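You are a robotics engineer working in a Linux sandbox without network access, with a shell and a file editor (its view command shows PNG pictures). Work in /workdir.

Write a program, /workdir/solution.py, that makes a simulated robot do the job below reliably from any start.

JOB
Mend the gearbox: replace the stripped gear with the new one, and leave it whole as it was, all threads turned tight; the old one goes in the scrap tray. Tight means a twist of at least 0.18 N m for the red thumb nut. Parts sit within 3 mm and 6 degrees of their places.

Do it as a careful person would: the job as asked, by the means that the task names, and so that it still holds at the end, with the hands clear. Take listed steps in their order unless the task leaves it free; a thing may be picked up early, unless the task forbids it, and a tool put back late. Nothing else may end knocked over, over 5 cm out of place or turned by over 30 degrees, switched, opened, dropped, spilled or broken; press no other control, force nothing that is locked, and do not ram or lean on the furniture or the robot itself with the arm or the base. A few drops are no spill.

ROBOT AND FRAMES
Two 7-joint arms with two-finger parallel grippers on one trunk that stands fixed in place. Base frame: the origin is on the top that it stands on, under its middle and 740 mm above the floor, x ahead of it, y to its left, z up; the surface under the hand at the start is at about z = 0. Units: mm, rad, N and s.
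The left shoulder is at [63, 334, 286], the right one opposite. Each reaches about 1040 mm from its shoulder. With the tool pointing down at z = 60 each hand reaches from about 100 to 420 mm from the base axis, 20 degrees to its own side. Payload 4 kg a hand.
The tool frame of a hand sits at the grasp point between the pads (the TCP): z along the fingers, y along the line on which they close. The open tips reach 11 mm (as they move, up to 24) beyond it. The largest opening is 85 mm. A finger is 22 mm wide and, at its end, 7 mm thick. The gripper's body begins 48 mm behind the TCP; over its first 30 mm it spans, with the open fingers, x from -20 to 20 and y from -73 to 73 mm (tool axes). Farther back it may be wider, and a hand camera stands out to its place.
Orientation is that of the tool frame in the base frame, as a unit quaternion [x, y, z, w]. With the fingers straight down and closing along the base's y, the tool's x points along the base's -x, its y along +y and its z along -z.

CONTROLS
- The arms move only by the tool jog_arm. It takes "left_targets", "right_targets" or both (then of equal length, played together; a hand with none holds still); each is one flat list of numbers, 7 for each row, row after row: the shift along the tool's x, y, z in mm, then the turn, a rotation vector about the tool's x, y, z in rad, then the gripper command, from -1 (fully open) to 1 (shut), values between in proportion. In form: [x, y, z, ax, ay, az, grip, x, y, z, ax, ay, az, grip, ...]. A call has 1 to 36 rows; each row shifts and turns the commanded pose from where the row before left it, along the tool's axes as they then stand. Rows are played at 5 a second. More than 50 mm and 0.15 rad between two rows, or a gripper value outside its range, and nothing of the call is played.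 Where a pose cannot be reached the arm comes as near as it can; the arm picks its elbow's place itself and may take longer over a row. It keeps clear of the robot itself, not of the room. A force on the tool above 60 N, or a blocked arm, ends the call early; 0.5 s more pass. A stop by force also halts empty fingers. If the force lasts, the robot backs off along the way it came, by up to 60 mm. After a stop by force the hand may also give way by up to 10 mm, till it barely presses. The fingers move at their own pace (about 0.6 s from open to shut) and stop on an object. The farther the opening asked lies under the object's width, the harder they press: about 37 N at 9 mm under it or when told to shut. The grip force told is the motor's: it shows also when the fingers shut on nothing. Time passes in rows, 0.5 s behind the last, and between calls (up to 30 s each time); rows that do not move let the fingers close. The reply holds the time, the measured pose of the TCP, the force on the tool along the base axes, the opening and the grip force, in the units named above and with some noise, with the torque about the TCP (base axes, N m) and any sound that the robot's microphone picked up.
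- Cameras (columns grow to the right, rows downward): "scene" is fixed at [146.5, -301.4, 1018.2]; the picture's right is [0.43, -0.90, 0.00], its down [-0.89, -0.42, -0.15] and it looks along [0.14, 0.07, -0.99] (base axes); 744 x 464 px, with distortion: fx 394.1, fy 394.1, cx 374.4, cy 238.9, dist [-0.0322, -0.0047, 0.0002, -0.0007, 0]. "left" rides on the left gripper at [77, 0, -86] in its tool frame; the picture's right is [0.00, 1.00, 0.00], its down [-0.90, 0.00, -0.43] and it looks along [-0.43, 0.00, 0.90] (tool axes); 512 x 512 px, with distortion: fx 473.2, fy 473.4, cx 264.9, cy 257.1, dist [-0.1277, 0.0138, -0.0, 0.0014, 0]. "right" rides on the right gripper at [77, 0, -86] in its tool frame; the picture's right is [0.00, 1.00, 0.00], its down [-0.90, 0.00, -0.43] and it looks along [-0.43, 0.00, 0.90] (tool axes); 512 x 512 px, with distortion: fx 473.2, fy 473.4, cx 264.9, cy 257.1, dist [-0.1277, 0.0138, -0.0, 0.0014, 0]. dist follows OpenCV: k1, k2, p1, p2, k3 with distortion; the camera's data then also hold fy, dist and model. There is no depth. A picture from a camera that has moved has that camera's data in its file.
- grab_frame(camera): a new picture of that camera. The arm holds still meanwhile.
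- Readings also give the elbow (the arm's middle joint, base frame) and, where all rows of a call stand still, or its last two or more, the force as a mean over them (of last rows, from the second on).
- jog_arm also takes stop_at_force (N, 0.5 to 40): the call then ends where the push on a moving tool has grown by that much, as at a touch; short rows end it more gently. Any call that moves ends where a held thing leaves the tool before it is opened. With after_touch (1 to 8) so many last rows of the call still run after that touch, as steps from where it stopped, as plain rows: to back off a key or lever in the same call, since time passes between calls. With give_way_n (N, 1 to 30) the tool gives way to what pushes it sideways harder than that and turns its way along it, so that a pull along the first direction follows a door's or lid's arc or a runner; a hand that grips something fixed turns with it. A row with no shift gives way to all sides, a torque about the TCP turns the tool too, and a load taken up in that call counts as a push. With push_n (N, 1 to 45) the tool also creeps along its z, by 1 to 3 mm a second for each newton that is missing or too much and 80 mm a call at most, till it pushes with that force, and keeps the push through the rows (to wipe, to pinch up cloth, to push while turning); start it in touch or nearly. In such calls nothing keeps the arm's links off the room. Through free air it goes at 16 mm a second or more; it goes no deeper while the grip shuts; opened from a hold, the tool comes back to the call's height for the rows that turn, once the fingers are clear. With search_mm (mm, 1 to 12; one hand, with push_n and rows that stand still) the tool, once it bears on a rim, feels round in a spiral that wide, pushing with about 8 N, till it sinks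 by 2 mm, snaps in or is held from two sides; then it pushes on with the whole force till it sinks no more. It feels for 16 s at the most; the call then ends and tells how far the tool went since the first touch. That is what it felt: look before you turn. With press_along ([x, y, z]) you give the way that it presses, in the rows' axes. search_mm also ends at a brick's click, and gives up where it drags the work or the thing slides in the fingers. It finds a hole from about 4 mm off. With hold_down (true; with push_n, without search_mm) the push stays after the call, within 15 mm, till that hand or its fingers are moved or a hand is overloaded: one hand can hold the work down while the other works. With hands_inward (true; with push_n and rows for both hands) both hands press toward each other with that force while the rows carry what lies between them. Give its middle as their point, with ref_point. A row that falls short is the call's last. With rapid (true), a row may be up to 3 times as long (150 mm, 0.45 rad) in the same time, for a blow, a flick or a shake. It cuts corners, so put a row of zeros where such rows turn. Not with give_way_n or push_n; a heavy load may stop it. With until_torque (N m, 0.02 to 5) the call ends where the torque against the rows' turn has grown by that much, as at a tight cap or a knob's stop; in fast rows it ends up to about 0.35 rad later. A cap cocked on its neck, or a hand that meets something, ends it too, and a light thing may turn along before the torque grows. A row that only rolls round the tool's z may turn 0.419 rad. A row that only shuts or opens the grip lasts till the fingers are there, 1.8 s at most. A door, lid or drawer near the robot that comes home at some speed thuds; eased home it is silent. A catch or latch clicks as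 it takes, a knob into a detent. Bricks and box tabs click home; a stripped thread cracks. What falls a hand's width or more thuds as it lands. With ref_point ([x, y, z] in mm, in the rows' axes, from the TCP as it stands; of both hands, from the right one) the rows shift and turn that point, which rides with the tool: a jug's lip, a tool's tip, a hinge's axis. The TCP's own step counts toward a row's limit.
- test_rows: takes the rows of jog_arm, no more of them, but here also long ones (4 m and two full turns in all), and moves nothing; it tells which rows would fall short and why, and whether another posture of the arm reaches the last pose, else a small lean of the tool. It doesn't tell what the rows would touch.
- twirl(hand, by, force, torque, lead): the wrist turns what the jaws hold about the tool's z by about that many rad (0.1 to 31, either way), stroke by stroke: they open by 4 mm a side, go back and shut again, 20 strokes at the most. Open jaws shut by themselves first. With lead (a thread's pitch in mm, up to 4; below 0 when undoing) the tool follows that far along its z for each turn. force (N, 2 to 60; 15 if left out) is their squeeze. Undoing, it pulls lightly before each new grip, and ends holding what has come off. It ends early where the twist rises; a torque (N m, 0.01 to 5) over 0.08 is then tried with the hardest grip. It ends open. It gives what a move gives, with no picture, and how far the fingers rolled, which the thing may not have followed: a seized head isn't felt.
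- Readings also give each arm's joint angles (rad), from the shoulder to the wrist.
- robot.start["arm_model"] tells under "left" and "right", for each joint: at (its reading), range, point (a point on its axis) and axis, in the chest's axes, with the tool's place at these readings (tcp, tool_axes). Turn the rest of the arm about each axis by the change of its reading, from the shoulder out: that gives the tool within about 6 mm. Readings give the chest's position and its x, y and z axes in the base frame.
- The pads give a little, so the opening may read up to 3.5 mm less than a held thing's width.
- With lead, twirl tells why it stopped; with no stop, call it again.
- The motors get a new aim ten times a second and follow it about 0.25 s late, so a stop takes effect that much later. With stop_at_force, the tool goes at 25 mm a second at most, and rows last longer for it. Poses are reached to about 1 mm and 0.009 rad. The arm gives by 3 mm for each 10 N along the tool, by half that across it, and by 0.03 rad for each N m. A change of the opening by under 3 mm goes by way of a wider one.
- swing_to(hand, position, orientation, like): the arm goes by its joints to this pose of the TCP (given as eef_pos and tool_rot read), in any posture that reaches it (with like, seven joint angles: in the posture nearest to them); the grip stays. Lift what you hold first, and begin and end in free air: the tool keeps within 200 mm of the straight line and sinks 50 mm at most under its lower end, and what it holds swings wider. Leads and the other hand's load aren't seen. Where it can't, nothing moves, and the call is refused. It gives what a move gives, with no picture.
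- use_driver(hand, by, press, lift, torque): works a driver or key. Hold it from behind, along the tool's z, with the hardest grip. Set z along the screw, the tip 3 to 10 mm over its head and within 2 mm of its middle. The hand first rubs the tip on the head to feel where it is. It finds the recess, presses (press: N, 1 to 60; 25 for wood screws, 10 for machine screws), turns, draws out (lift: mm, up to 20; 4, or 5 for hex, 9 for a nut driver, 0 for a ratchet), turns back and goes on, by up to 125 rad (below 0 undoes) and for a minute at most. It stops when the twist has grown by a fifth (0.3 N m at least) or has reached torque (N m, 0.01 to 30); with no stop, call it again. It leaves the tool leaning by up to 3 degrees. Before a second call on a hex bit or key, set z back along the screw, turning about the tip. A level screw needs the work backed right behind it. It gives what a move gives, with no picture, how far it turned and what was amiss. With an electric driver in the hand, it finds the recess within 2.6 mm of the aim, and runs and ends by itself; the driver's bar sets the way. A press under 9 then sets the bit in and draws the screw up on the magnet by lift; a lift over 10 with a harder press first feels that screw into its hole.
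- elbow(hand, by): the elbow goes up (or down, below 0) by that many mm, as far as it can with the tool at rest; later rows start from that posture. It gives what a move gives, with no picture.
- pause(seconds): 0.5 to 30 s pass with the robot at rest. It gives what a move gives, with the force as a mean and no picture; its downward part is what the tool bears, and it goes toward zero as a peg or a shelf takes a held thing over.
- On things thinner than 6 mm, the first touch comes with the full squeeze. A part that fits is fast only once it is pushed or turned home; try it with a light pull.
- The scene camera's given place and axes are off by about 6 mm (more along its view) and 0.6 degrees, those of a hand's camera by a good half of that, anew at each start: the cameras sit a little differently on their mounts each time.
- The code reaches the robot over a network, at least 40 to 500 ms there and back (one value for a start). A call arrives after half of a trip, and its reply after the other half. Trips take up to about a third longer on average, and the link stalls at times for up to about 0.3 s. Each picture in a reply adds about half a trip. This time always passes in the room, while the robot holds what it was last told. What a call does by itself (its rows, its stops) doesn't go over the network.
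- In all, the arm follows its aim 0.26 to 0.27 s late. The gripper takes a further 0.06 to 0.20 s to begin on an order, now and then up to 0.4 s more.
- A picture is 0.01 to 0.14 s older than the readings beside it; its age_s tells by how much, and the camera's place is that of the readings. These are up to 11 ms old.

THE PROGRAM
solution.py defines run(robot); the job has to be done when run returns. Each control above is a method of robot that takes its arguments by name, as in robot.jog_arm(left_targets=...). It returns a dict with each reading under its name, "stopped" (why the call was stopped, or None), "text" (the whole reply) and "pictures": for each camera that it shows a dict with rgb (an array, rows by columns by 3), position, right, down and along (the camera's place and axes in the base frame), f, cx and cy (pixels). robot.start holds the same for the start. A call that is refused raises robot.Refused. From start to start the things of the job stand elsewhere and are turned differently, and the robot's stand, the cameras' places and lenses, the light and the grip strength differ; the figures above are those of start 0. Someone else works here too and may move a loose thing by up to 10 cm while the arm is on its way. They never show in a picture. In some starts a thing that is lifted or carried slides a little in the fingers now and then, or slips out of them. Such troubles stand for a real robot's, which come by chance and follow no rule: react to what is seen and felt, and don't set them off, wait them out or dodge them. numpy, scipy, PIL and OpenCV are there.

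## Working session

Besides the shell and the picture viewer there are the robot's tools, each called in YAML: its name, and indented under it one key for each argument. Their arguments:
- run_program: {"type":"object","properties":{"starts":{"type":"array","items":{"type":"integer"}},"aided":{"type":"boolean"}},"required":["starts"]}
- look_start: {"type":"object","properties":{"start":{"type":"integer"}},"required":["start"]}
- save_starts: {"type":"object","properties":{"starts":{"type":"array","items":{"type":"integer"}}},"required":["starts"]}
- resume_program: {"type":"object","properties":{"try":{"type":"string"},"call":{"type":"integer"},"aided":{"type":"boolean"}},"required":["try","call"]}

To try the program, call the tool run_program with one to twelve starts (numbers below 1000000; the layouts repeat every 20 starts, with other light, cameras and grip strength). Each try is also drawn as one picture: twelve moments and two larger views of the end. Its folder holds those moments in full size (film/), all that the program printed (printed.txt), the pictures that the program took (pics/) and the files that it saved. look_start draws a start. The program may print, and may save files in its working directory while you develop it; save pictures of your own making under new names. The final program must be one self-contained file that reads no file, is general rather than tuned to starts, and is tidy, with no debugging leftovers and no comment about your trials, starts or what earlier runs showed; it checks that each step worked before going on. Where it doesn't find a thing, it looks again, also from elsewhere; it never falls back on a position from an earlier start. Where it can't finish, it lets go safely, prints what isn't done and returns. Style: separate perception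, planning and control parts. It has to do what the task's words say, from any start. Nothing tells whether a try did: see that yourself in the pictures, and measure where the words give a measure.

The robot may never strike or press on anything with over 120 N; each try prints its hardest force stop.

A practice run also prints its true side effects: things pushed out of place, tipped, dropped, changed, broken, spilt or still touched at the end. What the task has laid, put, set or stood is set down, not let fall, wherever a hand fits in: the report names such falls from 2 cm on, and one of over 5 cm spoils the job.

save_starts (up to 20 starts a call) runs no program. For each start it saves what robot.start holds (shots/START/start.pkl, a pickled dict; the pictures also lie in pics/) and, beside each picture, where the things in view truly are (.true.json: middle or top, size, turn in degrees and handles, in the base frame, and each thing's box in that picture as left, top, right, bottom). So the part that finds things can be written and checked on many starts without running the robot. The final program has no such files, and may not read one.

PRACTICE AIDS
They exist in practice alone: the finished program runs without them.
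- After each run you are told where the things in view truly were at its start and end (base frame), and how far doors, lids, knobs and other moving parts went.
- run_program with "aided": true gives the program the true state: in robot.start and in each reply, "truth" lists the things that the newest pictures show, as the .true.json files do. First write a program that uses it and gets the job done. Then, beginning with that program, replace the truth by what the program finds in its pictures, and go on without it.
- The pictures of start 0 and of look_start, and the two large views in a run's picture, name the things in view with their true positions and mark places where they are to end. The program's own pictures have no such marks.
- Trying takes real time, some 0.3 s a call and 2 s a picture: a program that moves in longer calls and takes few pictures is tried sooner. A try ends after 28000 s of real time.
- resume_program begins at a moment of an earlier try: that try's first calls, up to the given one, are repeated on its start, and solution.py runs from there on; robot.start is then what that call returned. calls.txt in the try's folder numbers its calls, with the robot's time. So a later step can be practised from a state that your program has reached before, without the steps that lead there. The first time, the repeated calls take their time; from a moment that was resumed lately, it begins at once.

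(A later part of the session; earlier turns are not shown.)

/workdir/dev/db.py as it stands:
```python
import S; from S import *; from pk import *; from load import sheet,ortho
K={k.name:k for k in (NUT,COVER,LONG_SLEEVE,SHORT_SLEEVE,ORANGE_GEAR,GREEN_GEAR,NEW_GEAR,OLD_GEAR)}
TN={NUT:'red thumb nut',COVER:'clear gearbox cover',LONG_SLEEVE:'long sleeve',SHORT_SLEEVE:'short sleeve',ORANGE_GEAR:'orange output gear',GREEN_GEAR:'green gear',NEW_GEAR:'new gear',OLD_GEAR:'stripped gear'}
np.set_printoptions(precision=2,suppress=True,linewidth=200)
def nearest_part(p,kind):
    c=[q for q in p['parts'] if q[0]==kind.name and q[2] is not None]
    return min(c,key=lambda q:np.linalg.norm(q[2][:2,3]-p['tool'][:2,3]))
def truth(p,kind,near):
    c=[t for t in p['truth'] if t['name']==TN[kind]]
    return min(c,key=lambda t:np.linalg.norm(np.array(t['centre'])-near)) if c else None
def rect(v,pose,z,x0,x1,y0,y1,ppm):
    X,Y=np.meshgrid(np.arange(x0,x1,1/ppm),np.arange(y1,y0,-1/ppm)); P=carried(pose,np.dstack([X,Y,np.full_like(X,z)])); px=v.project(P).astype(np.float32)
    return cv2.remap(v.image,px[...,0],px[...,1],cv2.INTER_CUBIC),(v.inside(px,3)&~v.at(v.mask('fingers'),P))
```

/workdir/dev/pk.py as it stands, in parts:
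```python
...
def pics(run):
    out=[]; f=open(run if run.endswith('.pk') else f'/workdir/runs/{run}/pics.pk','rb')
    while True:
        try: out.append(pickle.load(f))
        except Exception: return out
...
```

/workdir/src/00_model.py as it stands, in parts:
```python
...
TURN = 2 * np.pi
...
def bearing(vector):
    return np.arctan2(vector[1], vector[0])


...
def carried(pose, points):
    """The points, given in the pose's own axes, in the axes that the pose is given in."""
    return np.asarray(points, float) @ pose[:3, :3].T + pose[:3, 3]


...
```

run_program:
  starts: [93,97]
  aided: true

```text
start 93: the program ran to its end; ended at 2599 s after 1388 calls; force stops 0; side effects: none; picture: runs/033_start93/film.png
truly, at the start (base frame, mm): new gear middle [163.0, 407.0, 10.0], turned 110.0 degrees; green gear middle [215.0, 142.0, 42.0], turned -90.0 degrees; orange output gear middle [215.0, 104.0, 64.0], turned -90.0 degrees; long sleeve middle [215.0, 179.0, 54.0], turned -90.0 degrees; short sleeve middle [215.0, 142.0, 59.0], turned -90.0 degrees; clear gearbox cover middle [215.0, 148.0, 82.0], turned -90.0 degrees; red thumb nut middle [183.0, 240.0, 81.0], turned -90.0 degrees; red thumb nut middle [247.0, 240.0, 81.0], turned -90.0 degrees; red thumb nut middle [215.0, 56.0, 81.0], turned -90.0 degrees; stripped gear middle [217.0, 179.0, 31.0], turned -90.0 degrees; scrap tray top [221.0, -37.0, 4.0], turned 82.0 degrees; leaflet middle [492.0, 232.0, 133.0], turned -99.0 degrees; scrap tray middle [221.0, -37.0, 18.0], turned 82.0 degrees; small stock bin middle [300.0, 735.0, 35.0], turned -90.0 degrees
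truly, at the end (base frame, mm): new gear middle [215.0, 178.0, 31.0], turned 7.0 degrees; green gear middle [215.0, 142.0, 42.0], turned -78.0 degrees; orange output gear middle [215.0, 104.0, 64.0], turned -137.0 degrees; long sleeve middle [215.0, 179.0, 54.0], turned -112.0 degrees; short sleeve middle [215.0, 142.0, 59.0], turned 180.0 degrees; clear gearbox cover middle [216.0, 149.0, 81.0], turned -90.0 degrees; red thumb nut middle [183.0, 240.0, 81.0], turned -62.0 degrees; red thumb nut middle [247.0, 240.0, 81.0], turned 142.0 degrees; red thumb nut middle [215.0, 56.0, 81.0], turned -171.0 degrees; stripped gear middle [223.0, -35.0, 14.0], turned -132.0 degrees; scrap tray top [221.0, -37.0, 4.0], turned 82.0 degrees; scrap tray middle [221.0, -37.0, 18.0], turned 82.0 degrees; leaflet middle [485.0, 234.0, 133.0], turned -101.0 degrees
Done: the new gear is in, the nuts are tight, and the stripped gear is in the scrap tray.

start 97: the program ran to its end; ended at 2466 s after 1394 calls; force stops 0; side effects: none; picture: runs/033_start97/film.png
truly, at the start (base frame, mm): green gear middle [215.0, 42.0, 42.0], turned -90.0 degrees; orange output gear middle [215.0, 4.0, 64.0], turned -90.0 degrees; long sleeve middle [215.0, 79.0, 54.0], turned -90.0 degrees; short sleeve middle [215.0, 42.0, 59.0], turned -90.0 degrees; clear gearbox cover middle [215.0, 48.0, 82.0], turned -90.0 degrees; red thumb nut middle [183.0, 140.0, 81.0], turned -90.0 degrees; red thumb nut middle [247.0, 140.0, 81.0], turned -90.0 degrees; red thumb nut middle [215.0, -44.0, 81.0], turned -90.0 degrees; stripped gear middle [217.0, 79.0, 31.0], turned -90.0 degrees; scrap tray top [230.0, -230.0, 4.0], turned -90.0 degrees; leaflet middle [533.0,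 70.0, 133.0], turned -71.0 degrees; scrap tray middle [230.0, -230.0, 18.0], turned -90.0 degrees
truly, at the end (base frame, mm): new gear middle [215.0, 78.0, 31.0], turned 6.0 degrees; green gear middle [215.0, 42.0, 42.0], turned -78.0 degrees; orange output gear middle [215.0, 3.0, 64.0], turned -95.0 degrees; long sleeve middle [215.0, 79.0, 54.0], turned -112.0 degrees; short sleeve middle [215.0, 42.0, 59.0], turned -15.0 degrees; clear gearbox cover middle [216.0, 47.0, 81.0], turned -90.0 degrees; red thumb nut middle [183.0, 140.0, 81.0], turned -84.0 degrees; red thumb nut middle [247.0, 140.0, 81.0], turned -62.0 degrees; red thumb nut middle [215.0, -44.0, 81.0], turned -16.0 degrees; stripped gear middle [235.0, -210.0, 14.0], turned -101.0 degrees; scrap tray top [230.0, -230.0, 4.0], turned -90.0 degrees; scrap tray middle [230.0, -230.0, 18.0], turned -90.0 degrees; leaflet middle [533.0, 70.0, 133.0], turned -71.0 degrees
Trying again: the short sleeve is not where it was.
Trying again: the fingers did not get hold of the thumb nut.
Done: the new gear is in, the nuts are tight, and the stripped gear is in the scrap tray.
```

```bash
cd /workdir; mkdir -p data/r033; for s in 93 97; do cp runs/033_start$s/log.txt data/r033/033_start$s.txt; done; python3 dev/lg.py 033 | grep -v "INJECT" | cut -c1-190; cd dev; python3 - <<'E'
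from pk import *
P=pics('033_start93'); last=None
for p in P:
    t=[t for t in p['truth'] if t['name']=='leaflet']
    if t:
        c=(t[0]['centre'],t[0]['yaw'])
        if c!=last: print(p['n'],p['t'],p['tag'],c,'before seen at',prev if last else None)
        last=c; prev=(p['t'],p['tag'])
E
grep -c elbow ../runs/033_start9[37]/calls.txt ../runs/030_start10[0-3]/calls.txt
```

```text
== 033_start93
 859.5 #416 seen long sleeve table d [ 5.2 -0.2] pose[109.6 150.1 0. ] y-95.0 t0.0 TRUE [109.0, 150.0, 13.0] y-95.0 t0
1679.5 #909 hold cover w 21.5 UNSEEN pose[ 489.9 -254.1 0. ] y-141.4 t0.0 TRUE [481.0, -262.0, 15.0] y-141.0 t0
2599.1 #1388 main right calibrated [np.True_, np.True_] real 4061.752746105194
== 033_start97
1403.1 #800 UNSEEN short sleeve lost d [0. 0.] pose[ 272.1 -113.2 0. ] y-83.0 t0.0 TRUE [272.0, -113.0, 7.0] y-83.0 t0
1403.1 #800 pick_up right short sleeve<lost pose[ 272.1 -113.2 0. ] y-83.0 t0.0> [-0.50,0.50] RAISED Retry('the short sleeve is not where it was')
1442.8 #826 locate short sleeve [ 271.2 -114.1 7.2] -> pose[ 272.2 -113. 0. ] y0.0 t0.0
1442.8 #826 find short sleeve<table pose[ 272.2 -113. 0. ] y0.0 t0.0> -> None
1474.0 #847 hold short sleeve w 14.5 UNSEEN pose[ 272.1 -113.1 0. ] y-0.0 t0.0 TRUE [272.0, -113.0, 7.0] y-83.0 t0
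2183.4 #1237 pick_up right thumb nut<lost pose[273.1 225.2 0. ] y-81.9 t0.0> [-0.50,0.50] RAISED Retry('the fingers did not get hold of the thumb nut')
2232.4 #1271 locate thumb nut [275.2 311.7 9. ] -> pose[276.4 311.9 0. ] y0.0 t0.0
2232.4 #1271 find thumb nut<table pose[276.4 311.9 0. ] y0.0 t0.0> -> None
2466.1 #1394 main right calibrated [np.True_, np.True_] real 3797.0774068832397
0 0 /survey ([492.0, 232.0, 133.0], -99.0) before seen at None
80 1349.9 /bring:orange gear/pick_up:orange gear ([485.0, 234.0, 133.0], -101.0) before seen at (1339.2, '/bring:orange gear/park')
../runs/033_start93/calls.txt:81
../runs/033_start97/calls.txt:74
../runs/030_start100/calls.txt:13
../runs/030_start101/calls.txt:26
../runs/030_start102/calls.txt:14
../runs/030_start103/calls.txt:35
```

```bash
cd /workdir; awk '$1>1285 && $1<1375' runs/033_start93/log.txt | cut -c1-200; awk '$2>1336 && $2<1351' runs/033_start93/calls.txt; awk '$1>2160 && $1<2186' runs/033_start97/log.txt | cut -c1-200; cd dev; python3 - <<'E'
from db import *
P=pics('033_start93')
ims=[]
for p in P[77:81]:
    T=p['tool']; print(p['n'],p['t'],T[:3,3],bearing(T[:2,1])+TURN/4,np.arctan2(T[2,0],-T[2,2]),'wrist',carried(T,(0,0,-310)),[ (t['centre'],t['yaw']) for t in p['truth'] if t['name']=='leaflet']); ims.append(rgb(p))
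cv2.imwrite('/tmp/a.png',cv2.resize(np.hstack(ims)[:,:,::-1],None,fx=.6,fy=.6))
E
sed -n 1,75p ../src/12_survey.py
```

```text
1292.0 #675       seen green gear seat d [-0.1  0.2] pose[215.3 142.6  32. ] y-78.4 t0.0 TRUE [215.0, 142.0, 42.0] y-78.0 t0
1292.0 #675   insert right -> None
1292.0 #675 bring green gear<seat pose[215.3 142.6  32. ] y-78.4 t0.0> seat -> None
1292.0 #675 INJECT cramped True
1299.0 #679       seen orange gear table d [ 0.1 -0.2] pose[ 272.  -183.7    0. ] y-122.9 t0.0 TRUE [272.0, -184.0, 21.0] y-123.0 t0
1303.0 #682       seen orange gear table d [ 0.1 -0.1] pose[ 272.1 -183.8    0. ] y-123.0 t0.0 TRUE [272.0, -184.0, 21.0] y-123.0 t0
1316.2 #692       hold orange gear w 15.8 d [-0.2 -0.1] dyaw -0.25 pose[ 271.9 -183.6   -0. ] y-123.0 t0.0 TRUE [272.0, -183.0, 21.0] y-123.0 t0
1321.0 #693   pick_up right orange gear<hand pose[ 272.1 -183.8    0. ] y-123.0 t0.0> [-0.50,0.50] -> None
1333.6 #698    reply [494.8 -62.4  54.6] F [-0.4 -0.4  0.8] w 15.8 stopped in row 13 (right hand): touch
1339.2 #703       seen orange gear table d [0.3 0.1] pose[488.9 -62.8   0. ] y-154.4 t0.0 TRUE [489.0, -63.0, 21.0] y-154.0 t0
1339.2 #703   park right -0.50 [.,.] -> None
1349.9 #710       seen orange gear table d [-0.  -0.1] pose[488.9 -62.9   0. ] y-154.3 t0.0 TRUE [489.0, -63.0, 21.0] y-154.0 t0
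1354.0 #713       seen orange gear table d [0.  0.2] pose[488.9 -62.7   0. ] y-154.4 t0.0 TRUE [489.0, -63.0, 21.0] y-154.0 t0
1368.7 #724       hold orange gear w 16.1 d [-0.3  0.2] dyaw 0.01 pose[488.7 -62.5   0. ] y-154.4 t0.0 TRUE [489.0, -63.0, 21.0] y-154.0 t0
1373.5 #725   pick_up right orange gear<hand pose[488.9 -62.7   0. ] y-154.4 t0.0> -> None
700 1336.4 s jog_arm
701 1337.8 s pause
702 1339.2 s pause
703 1339.5 s grab_frame
704 1341.7 s elbow
705 1342.2 s test_rows
706 1343.4 s elbow
707 1346.7 s jog_arm
708 1348.5 s jog_arm
709 1349.9 s pause
710 1350.3 s grab_frame
2162.7 #1221       seen thumb nut table d [-0.2  0.3] pose[273.  225.3   0. ] y-81.9 t0.0 TRUE [273.0, 225.0, 9.0] y8.0 t0
2167.3 #1225       seen thumb nut table d [ 0.2 -0.1] pose[273.1 225.2   0. ] y-81.9 t0.0 TRUE [273.0, 225.0, 9.0] y8.0 t0
2183.4 #1237   pick_up right thumb nut<lost pose[273.1 225.2   0. ] y-81.9 t0.0> [-0.50,0.50] RAISED Retry('the fingers did not get hold of the thumb nut')
77 1303.0 [ 276.9 -181.   110.2] 0.6000839881716054 -0.49786616227704616 wrist [399.69 -98.29 382.56] []
78 1316.2 [ 276.5 -180.1   54.6] 0.6048696640980148 -0.501066867181669 wrist [398.27 -94.38 326.49] []
79 1339.2 [494.  -62.7 117.4] 0.060666689523261486 -0.5036365386578204 wrist [643.29 -52.82 388.91] [([492.0, 232.0, 133.0], -99.0)]
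80 1349.9 [489.1 -63.  112. ] 0.8360368025210971 0.008122075111439213 wrist [487.09 -64.57 421.99] [([485.0, 234.0, 133.0], -101.0)]


def pose_through(model, seen):
    """The upright pose that brings the model's points nearest to the seen ones."""
    model, seen = (np.asarray(points)[:, 0] + 1j * np.asarray(points)[:, 1] for points in (model, seen))
    yaw = np.angle(np.vdot(model - model.mean(), seen - seen.mean()))
    origin = seen.mean() - model.mean() * np.exp(1j * yaw)
    return upright(origin.real, origin.imag, 0, yaw)


def footprints(view, colour, z, least=12):
    """The patches of a colour, laid on the plane at height z: middle, sides and yaw of the box round each."""
    for outline in view.blobs(colour, least):
        if view.inside(outline, 2).all():
            middle, sides, degrees = cv2.minAreaRect(view.on_plane(outline, z)[:, :2].astype(np.float32))
            turn = TURN / 4 * (sides[1] > sides[0])
            yield np.array(middle), sorted(sides, reverse=True), np.radians(degrees) + turn


def find_gearbox(views):
    """The gearbox's rough pose, from red patches that stand as its three nuts do; or None."""
    spots = np.array([middle for view in views for middle, sides, _ in footprints(view, "red", NUT_TOPS[0, 2] - 4)
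                      if sides[1] > 17 and sides[0] < 48]).reshape(-1, 2)
    best, most = None, 0
    span = np.linalg.norm(STUDS[2] - STUDS[0])
    for first, second in permutations(spots, 2):
        if abs(np.linalg.norm(first - second) - span) > 14:
            continue
        pose = pose_through(STUDS[[0, 2]], [first, second])
        near = np.linalg.norm(carried(pose, NUT_TOPS)[:, None, :2] - spots, axis=2) < 15
        if near.any(axis=1).all() and near.sum() > most:
            studs, found = np.nonzero(near)
            best, most = pose_through(STUDS[studs], spots[found]), near.sum()
    return best


def find_tray(views):
    """The tray's pose, from the pictures that show all of its rim; or None."""
    found = [(middle, yaw, view.scale_at((*middle, 0))) for view in views
             for middle, sides, yaw in footprints(view, "yellow", TRAY[2], 300)
             if abs(sides[0] - TRAY[0]) < 16 and abs(sides[1] - TRAY[1]) < 16]
    if not found:
        return None
    middle, yaw, _ = max(found, key=lambda sighting: sighting[2])
    return upright(*middle, 0, yaw)


def nut_top(view, seat, reach):
    """The pixel of the middle of the top of a nut that stands within reach of the seat; or None."""
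    if len(Outline.circle(10, NUT.height).shown(view, seat)) < 12:
        return None
    pose = recognise(view, NUT, seat, reach)
    return None if pose is None else view.project(carried(pose, (0, 0, NUT.height)))


def calibrate(camera, views, box, box_is_exact):
    """Finds how the camera sits on its mount, and the gearbox's exact pose, from views of the nuts.
    Gives that pose, or None if the views don't settle it."""
    trust = np.full(4, 10.0) if box_is_exact else np.array([0, 0, 2.0, 0])
    expected = np.array([*box[:3, 3], yaw_of(box) * 100])
    for reach in (14, 2):
        seen = [(view, i, nut_top(view, box @ upright(*stud, NUT_SEAT), reach))
                for view in views for i, stud in enumerate(STUDS)]
        seen = [(view, i, pixel) for view, i, pixel in seen if pixel is not None]
        if len(seen) < (6 if box_is_exact else 10) or len({i for _, i, _ in seen}) < 3:
            break

        def errors(p):
            mount, tops = rigid(p[:3], p[3:6] / 500), carried(upright(*p[6:9], p[9] / 100), NUT_TOPS)
            misses = [view.project(tops[i], view.given @ mount) - pixel for view, i, pixel in seen]
            return np.concatenate([*misses, p[:6] / 10, (p[6:] - expected) * trust])

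        fit = least_squares(errors, [*np.zeros(6), *expected], loss="soft_l1", f_scale=0.5)
        camera.mount, box = rigid(fit.x[:3], fit.x[3:6] / 500), upright(*fit.x[6:9], fit.x[9] / 100)
    else:
```

View /tmp/a.png

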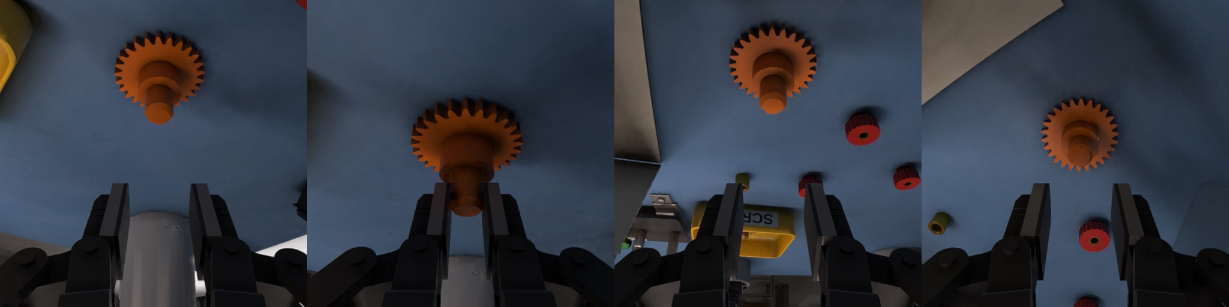

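```bash
cd /workdir; sed -n 1,119p src/00_model.py; sed -n 76,150p src/12_survey.py; cat src/*.py > solution.py; rm -rf data/src_v6; cp -r src data/src_v6; cp solution.py data/solution_v6.py; awk 'length>120' solution.py; python3 -m pyflakes solution.py 2>&1 | head; python3 - <<'E'
import ast,re,collections
s=open('solution.py').read(); t=ast.parse(s)
c=collections.Counter(re.findall(r'[A-Za-z_]\w*',s))
names={n.name for n in ast.walk(t) if isinstance(n,(ast.FunctionDef,ast.ClassDef))}|{n.id for n in ast.walk(t) if isinstance(n,ast.Name) and isinstance(n.ctx,ast.Store)}|{a.asname or a.name for n in ast.walk(t) if isinstance(n,(ast.Import,ast.ImportFrom)) for a in n.names}
print('used once:',[n for n in names if c[n]<2]); print(re.findall(r'.*(?:open\(|truth|INJECT|pickle|import os).*',s)); print(len(s.split('\n')))
E
rm -f runs/033_start9*/pics.pk; df -h /workdir | tail -1; free -m | head -2
```

```text
"""Mends the gearbox: takes it apart, scraps the stripped gear, and builds it up with the new one.

The file has five parts: models of the things, perception, planning, control, and the job itself.
Units are mm, rad and N. A *stance* is a pose of a hand as (x, y, z, heading, lean): the heading is
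the direction of the tool's x (the camera's side), the lean a turn about the line the fingers close on.
A part's pose is a 4 x 4 matrix whose origin is the middle of its underside and whose z is its axis.
"""
from contextlib import nullcontext, suppress
from dataclasses import dataclass, field, replace
from functools import lru_cache
from itertools import chain, combinations, islice, permutations, product, tee

import cv2
import numpy as np
from scipy.ndimage import distance_transform_edt, map_coordinates
from scipy.optimize import least_squares
from scipy.spatial.transform import Rotation

TURN = 2 * np.pi
UP = np.array([0.0, 0.0, 1.0])


class Stuck(Exception):
    """The job cannot go on."""


class Retry(Exception):
    """A step went wrong in a way that looking again and starting it anew may mend."""


# ======================================================================================================
# Geometry and models
# ======================================================================================================

def wrap(angle, period=TURN):
    return (angle + period / 2) % period - period / 2


def direction(angle):
    return np.stack([np.cos(angle), np.sin(angle)], axis=-1)


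def bearing(vector):
    return np.arctan2(vector[1], vector[0])


def rigid(position=(0, 0, 0), rotvec=(0, 0, 0)):
    pose = np.eye(4)
    pose[:3, :3] = Rotation.from_rotvec(rotvec).as_matrix()
    pose[:3, 3] = position
    return pose


def upright(x, y, z=0.0, yaw=0.0):
    return rigid((x, y, z), (0, 0, yaw))


def yaw_of(pose):
    return bearing(pose[:2, 0])


def tilt_of(pose):
    return np.arccos(np.clip(pose[2, 2], -1, 1))


def stands_on_table(pose):
    return abs(pose[2, 3]) < 0.01 and tilt_of(pose) < 0.001


def carried(pose, points):
    """The points, given in the pose's own axes, in the axes that the pose is given in."""
    return np.asarray(points, float) @ pose[:3, :3].T + pose[:3, 3]


def tool_frame(stance):
    x, y, z, heading, lean = stance
    c, s, cl, sl = np.cos(heading), np.sin(heading), np.cos(lean), np.sin(lean)
    return np.array([[c * cl, s, c * sl, x], [s * cl, -c, s * sl, y], [sl, 0, -cl, z], [0, 0, 0, 1]])


def stance_with(point_in_tool, point, heading, lean):
    """The stance that brings a point that rides with the tool to a point of the room."""
    offset = carried(tool_frame((0, 0, 0, heading, lean)), point_in_tool)
    return np.array([*(np.asarray(point) - offset), heading, lean])


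def at_height(stance, z):
    return np.array([*stance[:2], z, *stance[3:]])


def raised(stance, by):
    return at_height(stance, stance[2] + by)


def between(start, end, shift, turn):
    """Stances on the straight way to end, start left out, at most shift and turn apart."""
    way = np.asarray(end) - start
    count = int(np.ceil(max(np.linalg.norm(way[:3]) / shift, np.linalg.norm(way[3:]) / turn, 1e-6)))
    return [start + way * (i + 1) / count for i in range(count)]


OPEN = 85.0
HAND_CAMERA = np.array([77.0, 0.0, -86.0])


def finger_reach(opening):
    """How far the fingertips reach beyond the TCP; they swing on links of 56.7 mm."""
    return np.sqrt(56.7 ** 2 - (opening / 2 - 5.5) ** 2) - 32


def finger_bodies(opening, margin):
    """The two fingers as the corners of convex bodies in the tool frame."""
    tip = finger_reach(opening) + margin
    sections = [(0, 7), (8, 8), (20, 15), (45, 22), (60, 34)]
    return [np.array([(x * (11 + margin), side * (opening / 2 + y), tip - back)
                      for back, thick in sections for x in (-1, 1) for y in (-margin, thick + margin)])
            for side in (-1, 1)]


        camera.calibrated = np.median(np.abs(fit.fun[:2 * len(seen)])) < 0.8
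    if not camera.calibrated:
        camera.mount = np.eye(4)
    return box if camera.calibrated else None


class TableMap:
    """How high things may stand: whatever a picture shows bare table behind is empty, and so is all above it."""

    CELL, TOP = 8.0, 288.0
    CORNER, SHAPE = np.array([-280.0, -1120.0]), (145, 280)

    def __init__(self):
        self.cells = self.CORNER + self.CELL * np.moveaxis(np.indices(self.SHAPE), 0, -1)
        self.height = np.full(self.SHAPE, self.TOP)
        self._known = {}

    def carve(self, view):
        doubt = cv2.getStructuringElement(cv2.MORPH_ELLIPSE, (5, 5) if view.camera.calibrated else (13, 13))
        bare = cv2.erode(view.mask("table").astype(np.uint8), doubt)
        for z in np.arange(0, self.TOP, 2 * self.CELL):
            open_question = self.height > z
            cells = self.cells[open_question]
            empty = view.at(bare, np.column_stack([cells, np.full(len(cells), z)]))
            if empty.any():
                self.height[open_question] = np.where(empty, z, self.height[open_question])
                self._known = {}

    def leave_out(self, solid, margin):
        """Forgets a thing that is modelled by itself."""
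        self.height[solid.flat_distance(self.cells) < margin] = 0
        self._known = {}

    def _cells_to(self, height):
        """For each cell, how many cells away the nearest thing is that may be higher than this."""
        if height not in self._known:
            lower = np.pad(self.height <= height, 1)
            self._known[height] = distance_transform_edt(lower)[1:-1, 1:-1].astype(np.float32)
        return self._known[height]

    def _sample(self, grid, points):
        index = (points - np.append(self.CORNER, 0)[:points.shape[-1]]) / self.CELL
        return map_coordinates(grid, np.moveaxis(index, -1, 0), order=1, mode="nearest")

    def room_around(self, points, height):
        """How far points of the table are from the nearest thing that may be higher than this."""
        return (self._sample(self._cells_to(height), points[..., :2]) - 0.5) * self.CELL

    def to_wall(self, points):
        """How far points are from the table's edges ahead of the robot, where a wall may stand."""
        if "wall" not in self._known:
            bare = cv2.morphologyEx((self.height == 0).astype(np.uint8), cv2.MORPH_OPEN, np.ones((7, 7), np.uint8))
            _, labels, stats, _ = cv2.connectedComponentsWithStats(bare, connectivity=4)
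            table = self.cells[labels == 1 + np.argmax(stats[1:, cv2.CC_STAT_AREA])]
            ways = direction(np.radians(cv2.minAreaRect(table.astype(np.float32))[2]) + np.arange(4) * TURN / 4)
            ways = ways[ways[:, 0] > 0.5].T
            self._known["wall"] = ((table @ ways).max(axis=0) - self.cells @ ways).min(axis=-1)
        return self._sample(self._known["wall"], points[..., :2])

    def distance(self, points):
        """How far points of the room are from the nearest thing."""
        if "space" not in self._known:
            layers = np.arange(self.TOP / self.CELL + 15, dtype=np.float32)
            space = np.full((*self.SHAPE, len(layers)), np.inf, np.float32)
            for top in np.unique(self.height[self.height > 0]):
                over = np.maximum(layers + 1 - int(top / self.CELL), 0)
                np.minimum(space, np.hypot(self._cells_to(top - 1)[..., None], over), out=space)
            self._known["space"] = space
        return (self._sample(self._known["space"], points) - 0.5) * self.CELL
python3.13: No module named pyflakes
used once: ['__getitem__', '__add__', '__len__']
[]
2235
/dev/vda        252G  4.1G   78G   6% /
               total        used        free      shared  buff/cache   available
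Mem:            3984         328        3346          13         540        3655
```

run_program:
  starts: [112,113,114,115,116,117,118,119,120,121,122,123]

```text
start 112: the program ran to its end; ended at 1965 s after 960 calls; force stops 0; side effects: none; picture: runs/034_start112/film.png
truly, at the start (base frame, mm): new gear middle [296.0, 251.0, 10.0], turned 142.0 degrees; green gear middle [215.0, 42.0, 42.0], turned -90.0 degrees; orange output gear middle [215.0, 4.0, 64.0], turned -90.0 degrees; long sleeve middle [215.0, 79.0, 54.0], turned -90.0 degrees; short sleeve middle [215.0, 42.0, 59.0], turned -90.0 degrees; clear gearbox cover middle [215.0, 48.0, 82.0], turned -90.0 degrees; red thumb nut middle [183.0, 140.0, 81.0], turned -90.0 degrees; red thumb nut middle [247.0, 140.0, 81.0], turned -90.0 degrees; red thumb nut middle [215.0, -44.0, 81.0], turned -90.0 degrees; stripped gear middle [217.0, 79.0, 31.0], turned -90.0 degrees; scrap tray top [230.0, -230.0, 4.0], turned -90.0 degrees; leaflet middle [528.0, 96.0, 133.0], turned -74.0 degrees; scrap tray middle [230.0, -230.0, 18.0], turned -90.0 degrees
truly, at the end (base frame, mm): new gear middle [215.0, 79.0, 31.0], turned 159.0 degrees; green gear middle [215.0, 42.0, 42.0], turned -80.0 degrees; orange output gear middle [215.0, 4.0, 64.0], turned -95.0 degrees; long sleeve middle [215.0, 79.0, 54.0], turned -67.0 degrees; short sleeve middle [215.0, 42.0, 59.0], turned -90.0 degrees; clear gearbox cover middle [216.0, 48.0, 81.0], turned -90.0 degrees; red thumb nut middle [183.0, 140.0, 81.0], turned -66.0 degrees; red thumb nut middle [247.0, 140.0, 81.0], turned -105.0 degrees; red thumb nut middle [215.0, -44.0, 81.0], turned -113.0 degrees; stripped gear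 middle [238.0, -211.0, 14.0], turned -102.0 degrees; scrap tray top [230.0, -230.0, 4.0], turned -90.0 degrees; scrap tray middle [230.0, -230.0, 18.0], turned -90.0 degrees; leaflet middle [528.0, 96.0, 133.0], turned -74.0 degrees
Done: the new gear is in, the nuts are tight, and the stripped gear is in the scrap tray.

start 113: the program ran to its end; ended at 1986 s after 1883 calls; force stops 0; side effects: none; picture: runs/034_start113/film.png
truly, at the start (base frame, mm): new gear middle [163.0, 407.0, 10.0], turned 110.0 degrees; green gear middle [215.0, 142.0, 42.0], turned -90.0 degrees; orange output gear middle [215.0, 104.0, 64.0], turned -90.0 degrees; long sleeve middle [215.0, 179.0, 54.0], turned -90.0 degrees; short sleeve middle [215.0, 142.0, 59.0], turned -90.0 degrees; clear gearbox cover middle [215.0, 148.0, 82.0], turned -90.0 degrees; red thumb nut middle [183.0, 240.0, 81.0], turned -90.0 degrees; red thumb nut middle [247.0, 240.0, 81.0], turned -90.0 degrees; red thumb nut middle [215.0, 56.0, 81.0], turned -90.0 degrees; stripped gear middle [217.0, 179.0, 31.0], turned -90.0 degrees; scrap tray top [221.0, -37.0, 4.0], turned 82.0 degrees; leaflet middle [492.0, 232.0, 133.0], turned -99.0 degrees; scrap tray middle [221.0, -37.0, 18.0], turned 82.0 degrees; small stock bin middle [300.0, 735.0, 35.0], turned -90.0 degrees
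truly, at the end (base frame, mm): new gear middle [215.0, 178.0, 31.0], turned 76.0 degrees; green gear middle [215.0, 142.0, 42.0], turned -83.0 degrees; orange output gear middle [215.0, 104.0, 64.0], turned -93.0 degrees; long sleeve middle [215.0, 178.0, 54.0], turned -90.0 degrees; short sleeve middle [215.0, 142.0, 59.0], turned -90.0 degrees; clear gearbox cover middle [216.0, 149.0, 81.0], turned -90.0 degrees; red thumb nut middle [183.0, 240.0, 81.0], turned -23.0 degrees; red thumb nut middle [247.0, 240.0, 81.0], turned 105.0 degrees; red thumb nut middle [215.0, 56.0, 81.0], turned -100.0 degrees; stripped gear middle [223.0, -35.0, 14.0], turned -132.0 degrees; scrap tray top [221.0, -37.0, 4.0], turned 82.0 degrees; scrap tray middle [221.0, -37.0, 18.0], turned 82.0 degrees; leaflet middle [492.0, 232.0, 133.0], turned -99.0 degrees
Trying again: the right hand found no way.
Trying again: the right hand found no way.
Trying again: the right hand found no way.
Trying again: the right hand found no way.
Trying again: the right hand found no way.
Trying again: the right hand found no way.
Done: the new gear is in, the nuts are tight, and the stripped gear is in the scrap tray.

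start 114: the program ran to its end; ended at 3190 s after 2017 calls; force stops 0; side effects: none; picture: runs/034_start114/film.png
truly, at the start (base frame, mm): new gear middle [203.0, -101.0, 10.0], turned -35.0 degrees; green gear middle [215.0, -308.0, 42.0], turned -90.0 degrees; orange output gear middle [215.0, -346.0, 64.0], turned -90.0 degrees; long sleeve middle [215.0, -271.0, 54.0], turned -90.0 degrees; clear gearbox cover middle [215.0, -302.0, 82.0], turned -90.0 degrees; red thumb nut middle [183.0, -210.0, 81.0], turned -90.0 degrees; red thumb nut middle [247.0, -210.0, 81.0], turned -90.0 degrees; red thumb nut middle [215.0, -394.0, 81.0], turned -90.0 degrees; stripped gear middle [217.0, -271.0, 31.0], turned -90.0 degrees; leaflet middle [586.0, -336.0, 133.0], turned -93.0 degrees
truly, at the end (base frame, mm): new gear middle [215.0, -272.0, 31.0], turned 21.0 degrees; green gear middle [215.0, -308.0, 42.0], turned 80.0 degrees; orange output gear middle [215.0, -346.0, 64.0], turned -101.0 degrees; long sleeve middle [215.0, -272.0, 54.0], turned -90.0 degrees; short sleeve middle [215.0, -308.0, 59.0], turned -135.0 degrees; clear gearbox cover middle [215.0, -302.0, 81.0], turned -90.0 degrees; red thumb nut middle [183.0, -210.0, 81.0], turned -71.0 degrees; red thumb nut middle [247.0, -210.0, 81.0], turned -92.0 degrees; red thumb nut middle [215.0, -394.0, 81.0], turned -55.0 degrees; stripped gear middle [235.0, -580.0, 14.0], turned 171.0 degrees; scrap tray top [230.0, -580.0, 4.0], turned -90.0 degrees; small stock bin middle [300.0, 285.0, 35.0], turned -90.0 degrees
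Trying again: the new gear is not in the fingers.
Trying again: the fingers did not get hold of the new gear.
Trying again: the fingers did not get hold of the short sleeve.
Trying again: the cover slid in the fingers.
Trying again: the cover stopped 4.7 mm short of its seat.
Done: the new gear is in, the nuts are tight, and the stripped gear is in the scrap tray.

start 115: the program ran to its end; ended at 1748 s after 1039 calls; force stops 0; side effects: none; picture: runs/034_start115/film.png
truly, at the start (base frame, mm): new gear middle [135.0, -17.0, 10.0], turned -13.0 degrees; green gear middle [215.0, -258.0, 42.0], turned -90.0 degrees; orange output gear middle [215.0, -296.0, 64.0], turned -90.0 degrees; long sleeve middle [215.0, -221.0, 54.0], turned -90.0 degrees; short sleeve middle [215.0, -258.0, 59.0], turned -90.0 degrees; clear gearbox cover middle [215.0, -252.0, 82.0], turned -90.0 degrees; red thumb nut middle [183.0, -160.0, 81.0], turned -90.0 degrees; red thumb nut middle [247.0, -160.0, 81.0], turned -90.0 degrees; red thumb nut middle [215.0, -344.0, 81.0], turned -90.0 degrees; stripped gear middle [217.0, -221.0, 31.0], turned -90.0 degrees; scrap tray middle [230.0, -530.0, 18.0], turned -90.0 degrees; leaflet middle [578.0, -306.0, 133.0], turned -99.0 degrees; small stock bin middle [300.0, -835.0, 35.0], turned -90.0 degrees
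truly, at the end (base frame, mm): new gear middle [215.0, -221.0, 31.0], turned -35.0 degrees; green gear middle [215.0, -258.0, 42.0], turned -103.0 degrees; orange output gear middle [215.0, -296.0, 64.0], turned -98.0 degrees; long sleeve middle [215.0, -222.0, 54.0], turned -88.0 degrees; short sleeve middle [215.0, -258.0, 59.0], turned -112.0 degrees; clear gearbox cover middle [215.0, -252.0, 81.0], turned -90.0 degrees; red thumb nut middle [183.0, -160.0, 81.0], turned -88.0 degrees; red thumb nut middle [247.0, -160.0, 81.0], turned -85.0 degrees; red thumb nut middle [215.0, -344.0, 81.0], turned 82.0 degrees; stripped gear middle [230.0, -531.0, 14.0], turned 146.0 degrees; scrap tray top [230.0, -530.0, 4.0], turned -90.0 degrees; leaflet middle [578.0, -306.0, 133.0], turned -99.0 degrees
Trying again: the cover slid in the fingers.
Done: the new gear is in, the nuts are tight, and the stripped gear is in the scrap tray.

start 116: the program ran to its end; ended at 1711 s after 1029 calls; force stops 0; side effects: none; picture: runs/034_start116/film.png
truly, at the start (base frame, mm): new gear middle [418.0, 166.0, 10.0], turned 135.0 degrees; green gear middle [253.0, 161.0, 42.0], turned -135.0 degrees; orange output gear middle [225.0, 133.0, 64.0], turned -135.0 degrees; long sleeve middle [278.0, 186.0, 54.0], turned -135.0 degrees; short sleeve middle [253.0, 161.0, 59.0], turned -135.0 degrees; clear gearbox cover middle [257.0, 165.0, 82.0], turned -135.0 degrees; red thumb nut middle [299.0, 252.0, 81.0], turned -135.0 degrees; red thumb nut middle [344.0, 207.0, 81.0], turned -135.0 degrees; red thumb nut middle [192.0, 100.0, 81.0], turned -135.0 degrees; stripped gear middle [280.0, 185.0, 31.0], turned -135.0 degrees; scrap tray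 top [161.0, 4.0, 4.0], turned 35.0 degrees; leaflet middle [488.0, -18.0, 133.0], turned -125.0 degrees; scrap tray middle [161.0, 4.0, 18.0], turned 35.0 degrees
truly, at the end (base frame, mm): new gear middle [278.0, 187.0, 31.0], turned 73.0 degrees; green gear middle [253.0, 161.0, 42.0], turned -149.0 degrees; orange output gear middle [225.0, 134.0, 64.0], turned -129.0 degrees; long sleeve middle [279.0, 186.0, 54.0], turned -114.0 degrees; short sleeve middle [253.0, 161.0, 59.0], turned -157.0 degrees; clear gearbox cover middle [257.0, 165.0, 81.0], turned -135.0 degrees; red thumb nut middle [299.0, 252.0, 81.0], turned -129.0 degrees; red thumb nut middle [344.0, 207.0, 81.0], turned -117.0 degrees; red thumb nut middle [192.0, 100.0, 81.0], turned -130.0 degrees; stripped gear middle [164.0, 6.0, 14.0], turned -122.0 degrees; scrap tray top [161.0, 4.0, 4.0], turned 35.0 degrees; leaflet middle [488.0, -18.0, 133.0], turned -125.0 degrees; scrap tray middle [161.0, 4.0, 18.0], turned 35.0 degrees
Trying again: the thumb nut is not where it was.
Done: the new gear is in, the nuts are tight, and the stripped gear is in the scrap tray.

start 117: the program ran to its end; ended at 1874 s after 1132 calls; force stops 0; side effects: none; picture: runs/034_start117/film.png
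truly, at the start (base frame, mm): new gear middle [176.0, 240.0, 10.0], turned -150.0 degrees; green gear middle [215.0, 42.0, 42.0], turned -90.0 degrees; orange output gear middle [215.0, 4.0, 64.0], turned -90.0 degrees; clear gearbox cover middle [215.0, 48.0, 82.0], turned -90.0 degrees; red thumb nut middle [183.0, 140.0, 81.0], turned -90.0 degrees; red thumb nut middle [247.0, 140.0, 81.0], turned -90.0 degrees; red thumb nut middle [215.0, -44.0, 81.0], turned -90.0 degrees; stripped gear middle [217.0, 79.0, 31.0], turned -90.0 degrees; scrap tray top [230.0, -230.0, 4.0], turned -90.0 degrees; leaflet middle [533.0, 70.0, 133.0], turned -71.0 degrees; scrap tray middle [230.0, -230.0, 18.0], turned -90.0 degrees
truly, at the end (base frame, mm): new gear middle [215.0, 79.0, 31.0], turned -146.0 degrees; green gear middle [215.0, 42.0, 42.0], turned -77.0 degrees; orange output gear middle [215.0, 4.0, 64.0], turned -96.0 degrees; long sleeve middle [215.0, 79.0, 54.0], turned -112.0 degrees; short sleeve middle [215.0, 42.0, 59.0], turned -90.0 degrees; clear gearbox cover middle [215.0, 48.0, 81.0], turned -90.0 degrees; red thumb nut middle [183.0, 140.0, 81.0], turned -79.0 degrees; red thumb nut middle [247.0, 140.0, 81.0], turned -84.0 degrees; red thumb nut middle [215.0, -44.0, 81.0], turned 51.0 degrees; stripped gear middle [238.0, -225.0, 14.0], turned -134.0 degrees; scrap tray top [230.0, -230.0, 4.0], turned -90.0 degrees; small stock bin middle [300.0, 635.0, 35.0], turned -90.0 degrees; scrap tray middle [230.0, -230.0, 18.0], turned -90.0 degrees; leaflet middle [533.0, 70.0, 133.0], turned -71.0 degrees
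Trying again: the thumb nut slid in the fingers.
Trying again: the thumb nut is not in the fingers.
Done: the new gear is in, the nuts are tight, and the stripped gear is in the scrap tray.

start 118: the program ran to its end; ended at 1722 s after 964 calls; force stops 0; side effects: none; picture: runs/034_start118/film.png
truly, at the start (base frame, mm): new gear middle [257.0, 279.0, 10.0], turned -176.0 degrees; green gear middle [215.0, 42.0, 42.0], turned -90.0 degrees; orange output gear middle [215.0, 4.0, 64.0], turned -90.0 degrees; long sleeve middle [215.0, 79.0, 54.0], turned -90.0 degrees; clear gearbox cover middle [215.0, 48.0, 82.0], turned -90.0 degrees; red thumb nut middle [183.0, 140.0, 81.0], turned -90.0 degrees; red thumb nut middle [247.0, 140.0, 81.0], turned -90.0 degrees; red thumb nut middle [215.0, -44.0, 81.0], turned -90.0 degrees; stripped gear middle [217.0, 79.0, 31.0], turned -90.0 degrees; scrap tray top [230.0, -230.0, 4.0], turned -90.0 degrees; leaflet middle [598.0, 60.0, 133.0], turned -84.0 degrees; scrap tray middle [230.0, -230.0, 18.0], turned -90.0 degrees
truly, at the end (base frame, mm): new gear middle [215.0, 78.0, 31.0], turned -173.0 degrees; green gear middle [215.0, 43.0, 42.0], turned -78.0 degrees; orange output gear middle [215.0, 4.0, 64.0], turned -95.0 degrees; long sleeve middle [215.0, 79.0, 54.0], turned -90.0 degrees; short sleeve middle [215.0, 42.0, 59.0], turned -91.0 degrees; clear gearbox cover middle [215.0, 49.0, 81.0], turned -90.0 degrees; red thumb nut middle [183.0, 140.0, 81.0], turned 168.0 degrees; red thumb nut middle [247.0, 140.0, 81.0], turned -75.0 degrees; red thumb nut middle [215.0, -44.0, 81.0], turned -93.0 degrees; stripped gear middle [237.0, -230.0, 14.0], turned -135.0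 degrees; scrap tray top [230.0, -230.0, 4.0], turned -90.0 degrees; scrap tray middle [230.0, -230.0, 18.0], turned -90.0 degrees
Trying again: the thumb nut is not where it was.
Done: the new gear is in, the nuts are tight, and the stripped gear is in the scrap tray.

start 119: the program ran to its end; ended at 1805 s after 1045 calls; force stops 0; side effects: none; picture: runs/034_start119/film.png
truly, at the start (base frame, mm): new gear middle [251.0, 313.0, 10.0], turned -177.0 degrees; green gear middle [215.0, 42.0, 42.0], turned -90.0 degrees; orange output gear middle [215.0, 4.0, 64.0], turned -90.0 degrees; long sleeve middle [215.0, 79.0, 54.0], turned -90.0 degrees; clear gearbox cover middle [215.0, 48.0, 82.0], turned -90.0 degrees; red thumb nut middle [183.0, 140.0, 81.0], turned -90.0 degrees; red thumb nut middle [247.0, 140.0, 81.0], turned -90.0 degrees; red thumb nut middle [215.0, -44.0, 81.0], turned -90.0 degrees; stripped gear middle [217.0, 79.0, 31.0], turned -90.0 degrees; scrap tray top [230.0, -230.0, 4.0], turned -90.0 degrees; leaflet middle [555.0, 8.0, 133.0], turned -110.0 degrees; scrap tray middle [230.0, -230.0, 18.0], turned -90.0 degrees
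truly, at the end (base frame, mm): new gear middle [215.0, 79.0, 31.0], turned -173.0 degrees; green gear middle [215.0, 42.0, 42.0], turned -78.0 degrees; orange output gear middle [215.0, 4.0, 64.0], turned -95.0 degrees; long sleeve middle [215.0, 79.0, 54.0], turned -89.0 degrees; short sleeve middle [215.0, 42.0, 59.0], turned -90.0 degrees; clear gearbox cover middle [215.0, 48.0, 81.0], turned -90.0 degrees; red thumb nut middle [183.0, 140.0, 81.0], turned -81.0 degrees; red thumb nut middle [247.0, 140.0, 81.0], turned -84.0 degrees; red thumb nut middle [215.0, -44.0, 81.0], turned -90.0 degrees; stripped gear middle [237.0, -211.0, 14.0], turned -102.0 degrees; scrap tray top [230.0, -230.0, 4.0], turned -90.0 degrees; scrap tray middle [230.0, -230.0, 18.0], turned -90.0 degrees; leaflet middle [555.0, 8.0, 133.0], turned -110.0 degrees
Trying again: the thumb nut is not where it was.
Done: the new gear is in, the nuts are tight, and the stripped gear is in the scrap tray.

start 120: the program ran to its end; ended at 1639 s after 937 calls; force stops 0; side effects: none; picture: runs/034_start120/film.png
truly, at the start (base frame, mm): green gear middle [264.0, -172.0, 42.0], turned -45.0 degrees; orange output gear middle [291.0, -199.0, 64.0], turned -45.0 degrees; long sleeve middle [238.0, -146.0, 54.0], turned -45.0 degrees; short sleeve middle [264.0, -172.0, 59.0], turned -45.0 degrees; clear gearbox cover middle [260.0, -168.0, 82.0], turned -45.0 degrees; red thumb nut middle [172.0, -125.0, 81.0], turned -45.0 degrees; red thumb nut middle [217.0, -80.0, 81.0], turned -45.0 degrees; red thumb nut middle [325.0, -233.0, 81.0], turned -45.0 degrees; stripped gear middle [239.0, -144.0, 31.0], turned -45.0 degrees; scrap tray top [467.0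, -353.0, 4.0], turned -45.0 degrees; leaflet middle [603.0, 1.0, 133.0], turned -40.0 degrees; scrap tray middle [467.0, -353.0, 18.0], turned -45.0 degrees
truly, at the end (base frame, mm): new gear middle [238.0, -146.0, 31.0], turned -128.0 degrees; green gear middle [264.0, -172.0, 42.0], turned -34.0 degrees; orange output gear middle [291.0, -199.0, 64.0], turned -50.0 degrees; long sleeve middle [238.0, -146.0, 54.0], turned -45.0 degrees; short sleeve middle [264.0, -171.0, 59.0], turned 0.0 degrees; clear gearbox cover middle [259.0, -167.0, 81.0], turned -45.0 degrees; red thumb nut middle [172.0, -125.0, 81.0], turned -18.0 degrees; red thumb nut middle [217.0, -80.0, 81.0], turned -41.0 degrees; red thumb nut middle [325.0, -233.0, 81.0], turned -36.0 degrees; stripped gear middle [457.0, -342.0, 14.0], turned -44.0 degrees; scrap tray top [467.0, -353.0, 4.0], turned -45.0 degrees; leaflet middle [603.0, 1.0, 133.0], turned -40.0 degrees
Done: the new gear is in, the nuts are tight, and the stripped gear is in the scrap tray.

start 121: the program ran to its end; ended at 2057 s after 1016 calls; force stops 0; side effects: none; picture: runs/034_start121/film.png
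truly, at the start (base frame, mm): new gear middle [233.0, 85.0, 10.0], turned -177.0 degrees; green gear middle [215.0, -258.0, 42.0], turned -90.0 degrees; orange output gear middle [215.0, -296.0, 64.0], turned -90.0 degrees; long sleeve middle [215.0, -221.0, 54.0], turned -90.0 degrees; short sleeve middle [215.0, -258.0, 59.0], turned -90.0 degrees; clear gearbox cover middle [215.0, -252.0, 82.0], turned -90.0 degrees; red thumb nut middle [183.0, -160.0, 81.0], turned -90.0 degrees; red thumb nut middle [247.0, -160.0, 81.0], turned -90.0 degrees; red thumb nut middle [215.0, -344.0, 81.0], turned -90.0 degrees; stripped gear middle [217.0, -221.0, 31.0], turned -90.0 degrees; leaflet middle [585.0, -142.0, 133.0], turned -71.0 degrees; scrap tray middle [230.0, -530.0, 18.0], turned -90.0 degrees
truly, at the end (base frame, mm): new gear middle [215.0, -221.0, 31.0], turned 173.0 degrees; green gear middle [215.0, -258.0, 42.0], turned -102.0 degrees; orange output gear middle [215.0, -296.0, 64.0], turned -98.0 degrees; long sleeve middle [215.0, -222.0, 54.0], turned -68.0 degrees; short sleeve middle [215.0, -258.0, 59.0], turned -90.0 degrees; clear gearbox cover middle [216.0, -252.0, 81.0], turned -90.0 degrees; red thumb nut middle [183.0, -160.0, 81.0], turned -56.0 degrees; red thumb nut middle [247.0, -160.0, 81.0], turned -87.0 degrees; red thumb nut middle [215.0, -344.0, 81.0], turned 59.0 degrees; stripped gear middle [233.0, -527.0, 14.0], turned 26.0 degrees; scrap tray top [230.0, -530.0, 4.0], turned -90.0 degrees; leaflet middle [585.0, -142.0, 133.0], turned -71.0 degrees
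Trying again: the cover slid in the fingers.
Done: the new gear is in, the nuts are tight, and the stripped gear is in the scrap tray.

start 122: the program ran to its end; ended at 1693 s after 1036 calls; force stops 0; side effects: none; picture: runs/034_start122/film.png
truly, at the start (base frame, mm): new gear middle [279.0, 278.0, 10.0], turned -8.0 degrees; green gear middle [215.0, 42.0, 42.0], turned -90.0 degrees; orange output gear middle [215.0, 4.0, 64.0], turned -90.0 degrees; long sleeve middle [215.0, 79.0, 54.0], turned -90.0 degrees; short sleeve middle [215.0, 42.0, 59.0], turned -90.0 degrees; clear gearbox cover middle [215.0, 48.0, 82.0], turned -90.0 degrees; red thumb nut middle [183.0, 140.0, 81.0], turned -90.0 degrees; red thumb nut middle [247.0, 140.0, 81.0], turned -90.0 degrees; red thumb nut middle [215.0, -44.0, 81.0], turned -90.0 degrees; stripped gear middle [217.0, 79.0, 31.0], turned -90.0 degrees; leaflet middle [531.0, 77.0, 133.0], turned -99.0 degrees; small stock bin middle [300.0, 635.0, 35.0], turned -90.0 degrees; scrap tray middle [230.0, -230.0, 18.0], turned -90.0 degrees
truly, at the end (base frame, mm): new gear middle [215.0, 79.0, 31.0], turned 7.0 degrees; green gear middle [215.0, 42.0, 42.0], turned -78.0 degrees; orange output gear middle [215.0, 4.0, 64.0], turned 85.0 degrees; long sleeve middle [215.0, 79.0, 54.0], turned -90.0 degrees; short sleeve middle [215.0, 42.0, 59.0], turned -90.0 degrees; clear gearbox cover middle [215.0, 49.0, 81.0], turned -90.0 degrees; red thumb nut middle [183.0, 140.0, 81.0], turned -55.0 degrees; red thumb nut middle [247.0, 140.0, 81.0], turned -83.0 degrees; red thumb nut middle [215.0, -44.0, 81.0], turned -92.0 degrees; stripped gear middle [237.0, -228.0, 14.0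], turned -134.0 degrees; scrap tray top [230.0, -230.0, 4.0], turned -90.0 degrees; scrap tray middle [230.0, -230.0, 18.0], turned -90.0 degrees; leaflet middle [531.0, 77.0, 133.0], turned -99.0 degrees
Trying again: the thumb nut is not where it was.
Done: the new gear is in, the nuts are tight, and the stripped gear is in the scrap tray.

start 123: the program ran to its end; ended at 1909 s after 991 calls; force stops 0; side effects: none; picture: runs/034_start123/film.png
truly, at the start (base frame, mm): new gear middle [135.0, 36.0, 10.0], turned 77.0 degrees; green gear middle [215.0, -258.0, 42.0], turned -90.0 degrees; orange output gear middle [215.0, -296.0, 64.0], turned -90.0 degrees; long sleeve middle [215.0, -221.0, 54.0], turned -90.0 degrees; short sleeve middle [215.0, -258.0, 59.0], turned -90.0 degrees; clear gearbox cover middle [215.0, -252.0, 82.0], turned -90.0 degrees; red thumb nut middle [183.0, -160.0, 81.0], turned -90.0 degrees; red thumb nut middle [247.0, -160.0, 81.0], turned -90.0 degrees; red thumb nut middle [215.0, -344.0, 81.0], turned -90.0 degrees; stripped gear middle [217.0, -221.0, 31.0], turned -90.0 degrees; scrap tray top [230.0, -530.0, 4.0], turned -90.0 degrees; leaflet middle [565.0, -312.0, 133.0], turned -104.0 degrees; scrap tray middle [230.0, -530.0, 18.0], turned -90.0 degrees; small stock bin middle [300.0, -835.0, 35.0], turned -90.0 degrees
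truly, at the end (base frame, mm): new gear middle [215.0, -221.0, 31.0], turned 21.0 degrees; green gear middle [215.0, -258.0, 42.0], turned -101.0 degrees; orange output gear middle [215.0, -297.0, 64.0], turned -127.0 degrees; long sleeve middle [215.0, -222.0, 54.0], turned -44.0 degrees; short sleeve middle [215.0, -258.0, 59.0], turned -90.0 degrees; clear gearbox cover middle [215.0, -252.0, 81.0], turned -90.0 degrees; red thumb nut middle [183.0, -160.0, 81.0], turned -68.0 degrees; red thumb nut middle [247.0, -160.0, 81.0], turned -79.0 degrees; red thumb nut middle [215.0, -344.0, 81.0], turned 81.0 degrees; stripped gear middle [236.0, -533.0, 14.0], turned -154.0 degrees; scrap tray top [230.0, -530.0, 4.0], turned -90.0 degrees; leaflet middle [565.0, -312.0, 133.0], turned -104.0 degrees
Done: the new gear is in, the nuts are tight, and the stripped gear is in the scrap tray.
```

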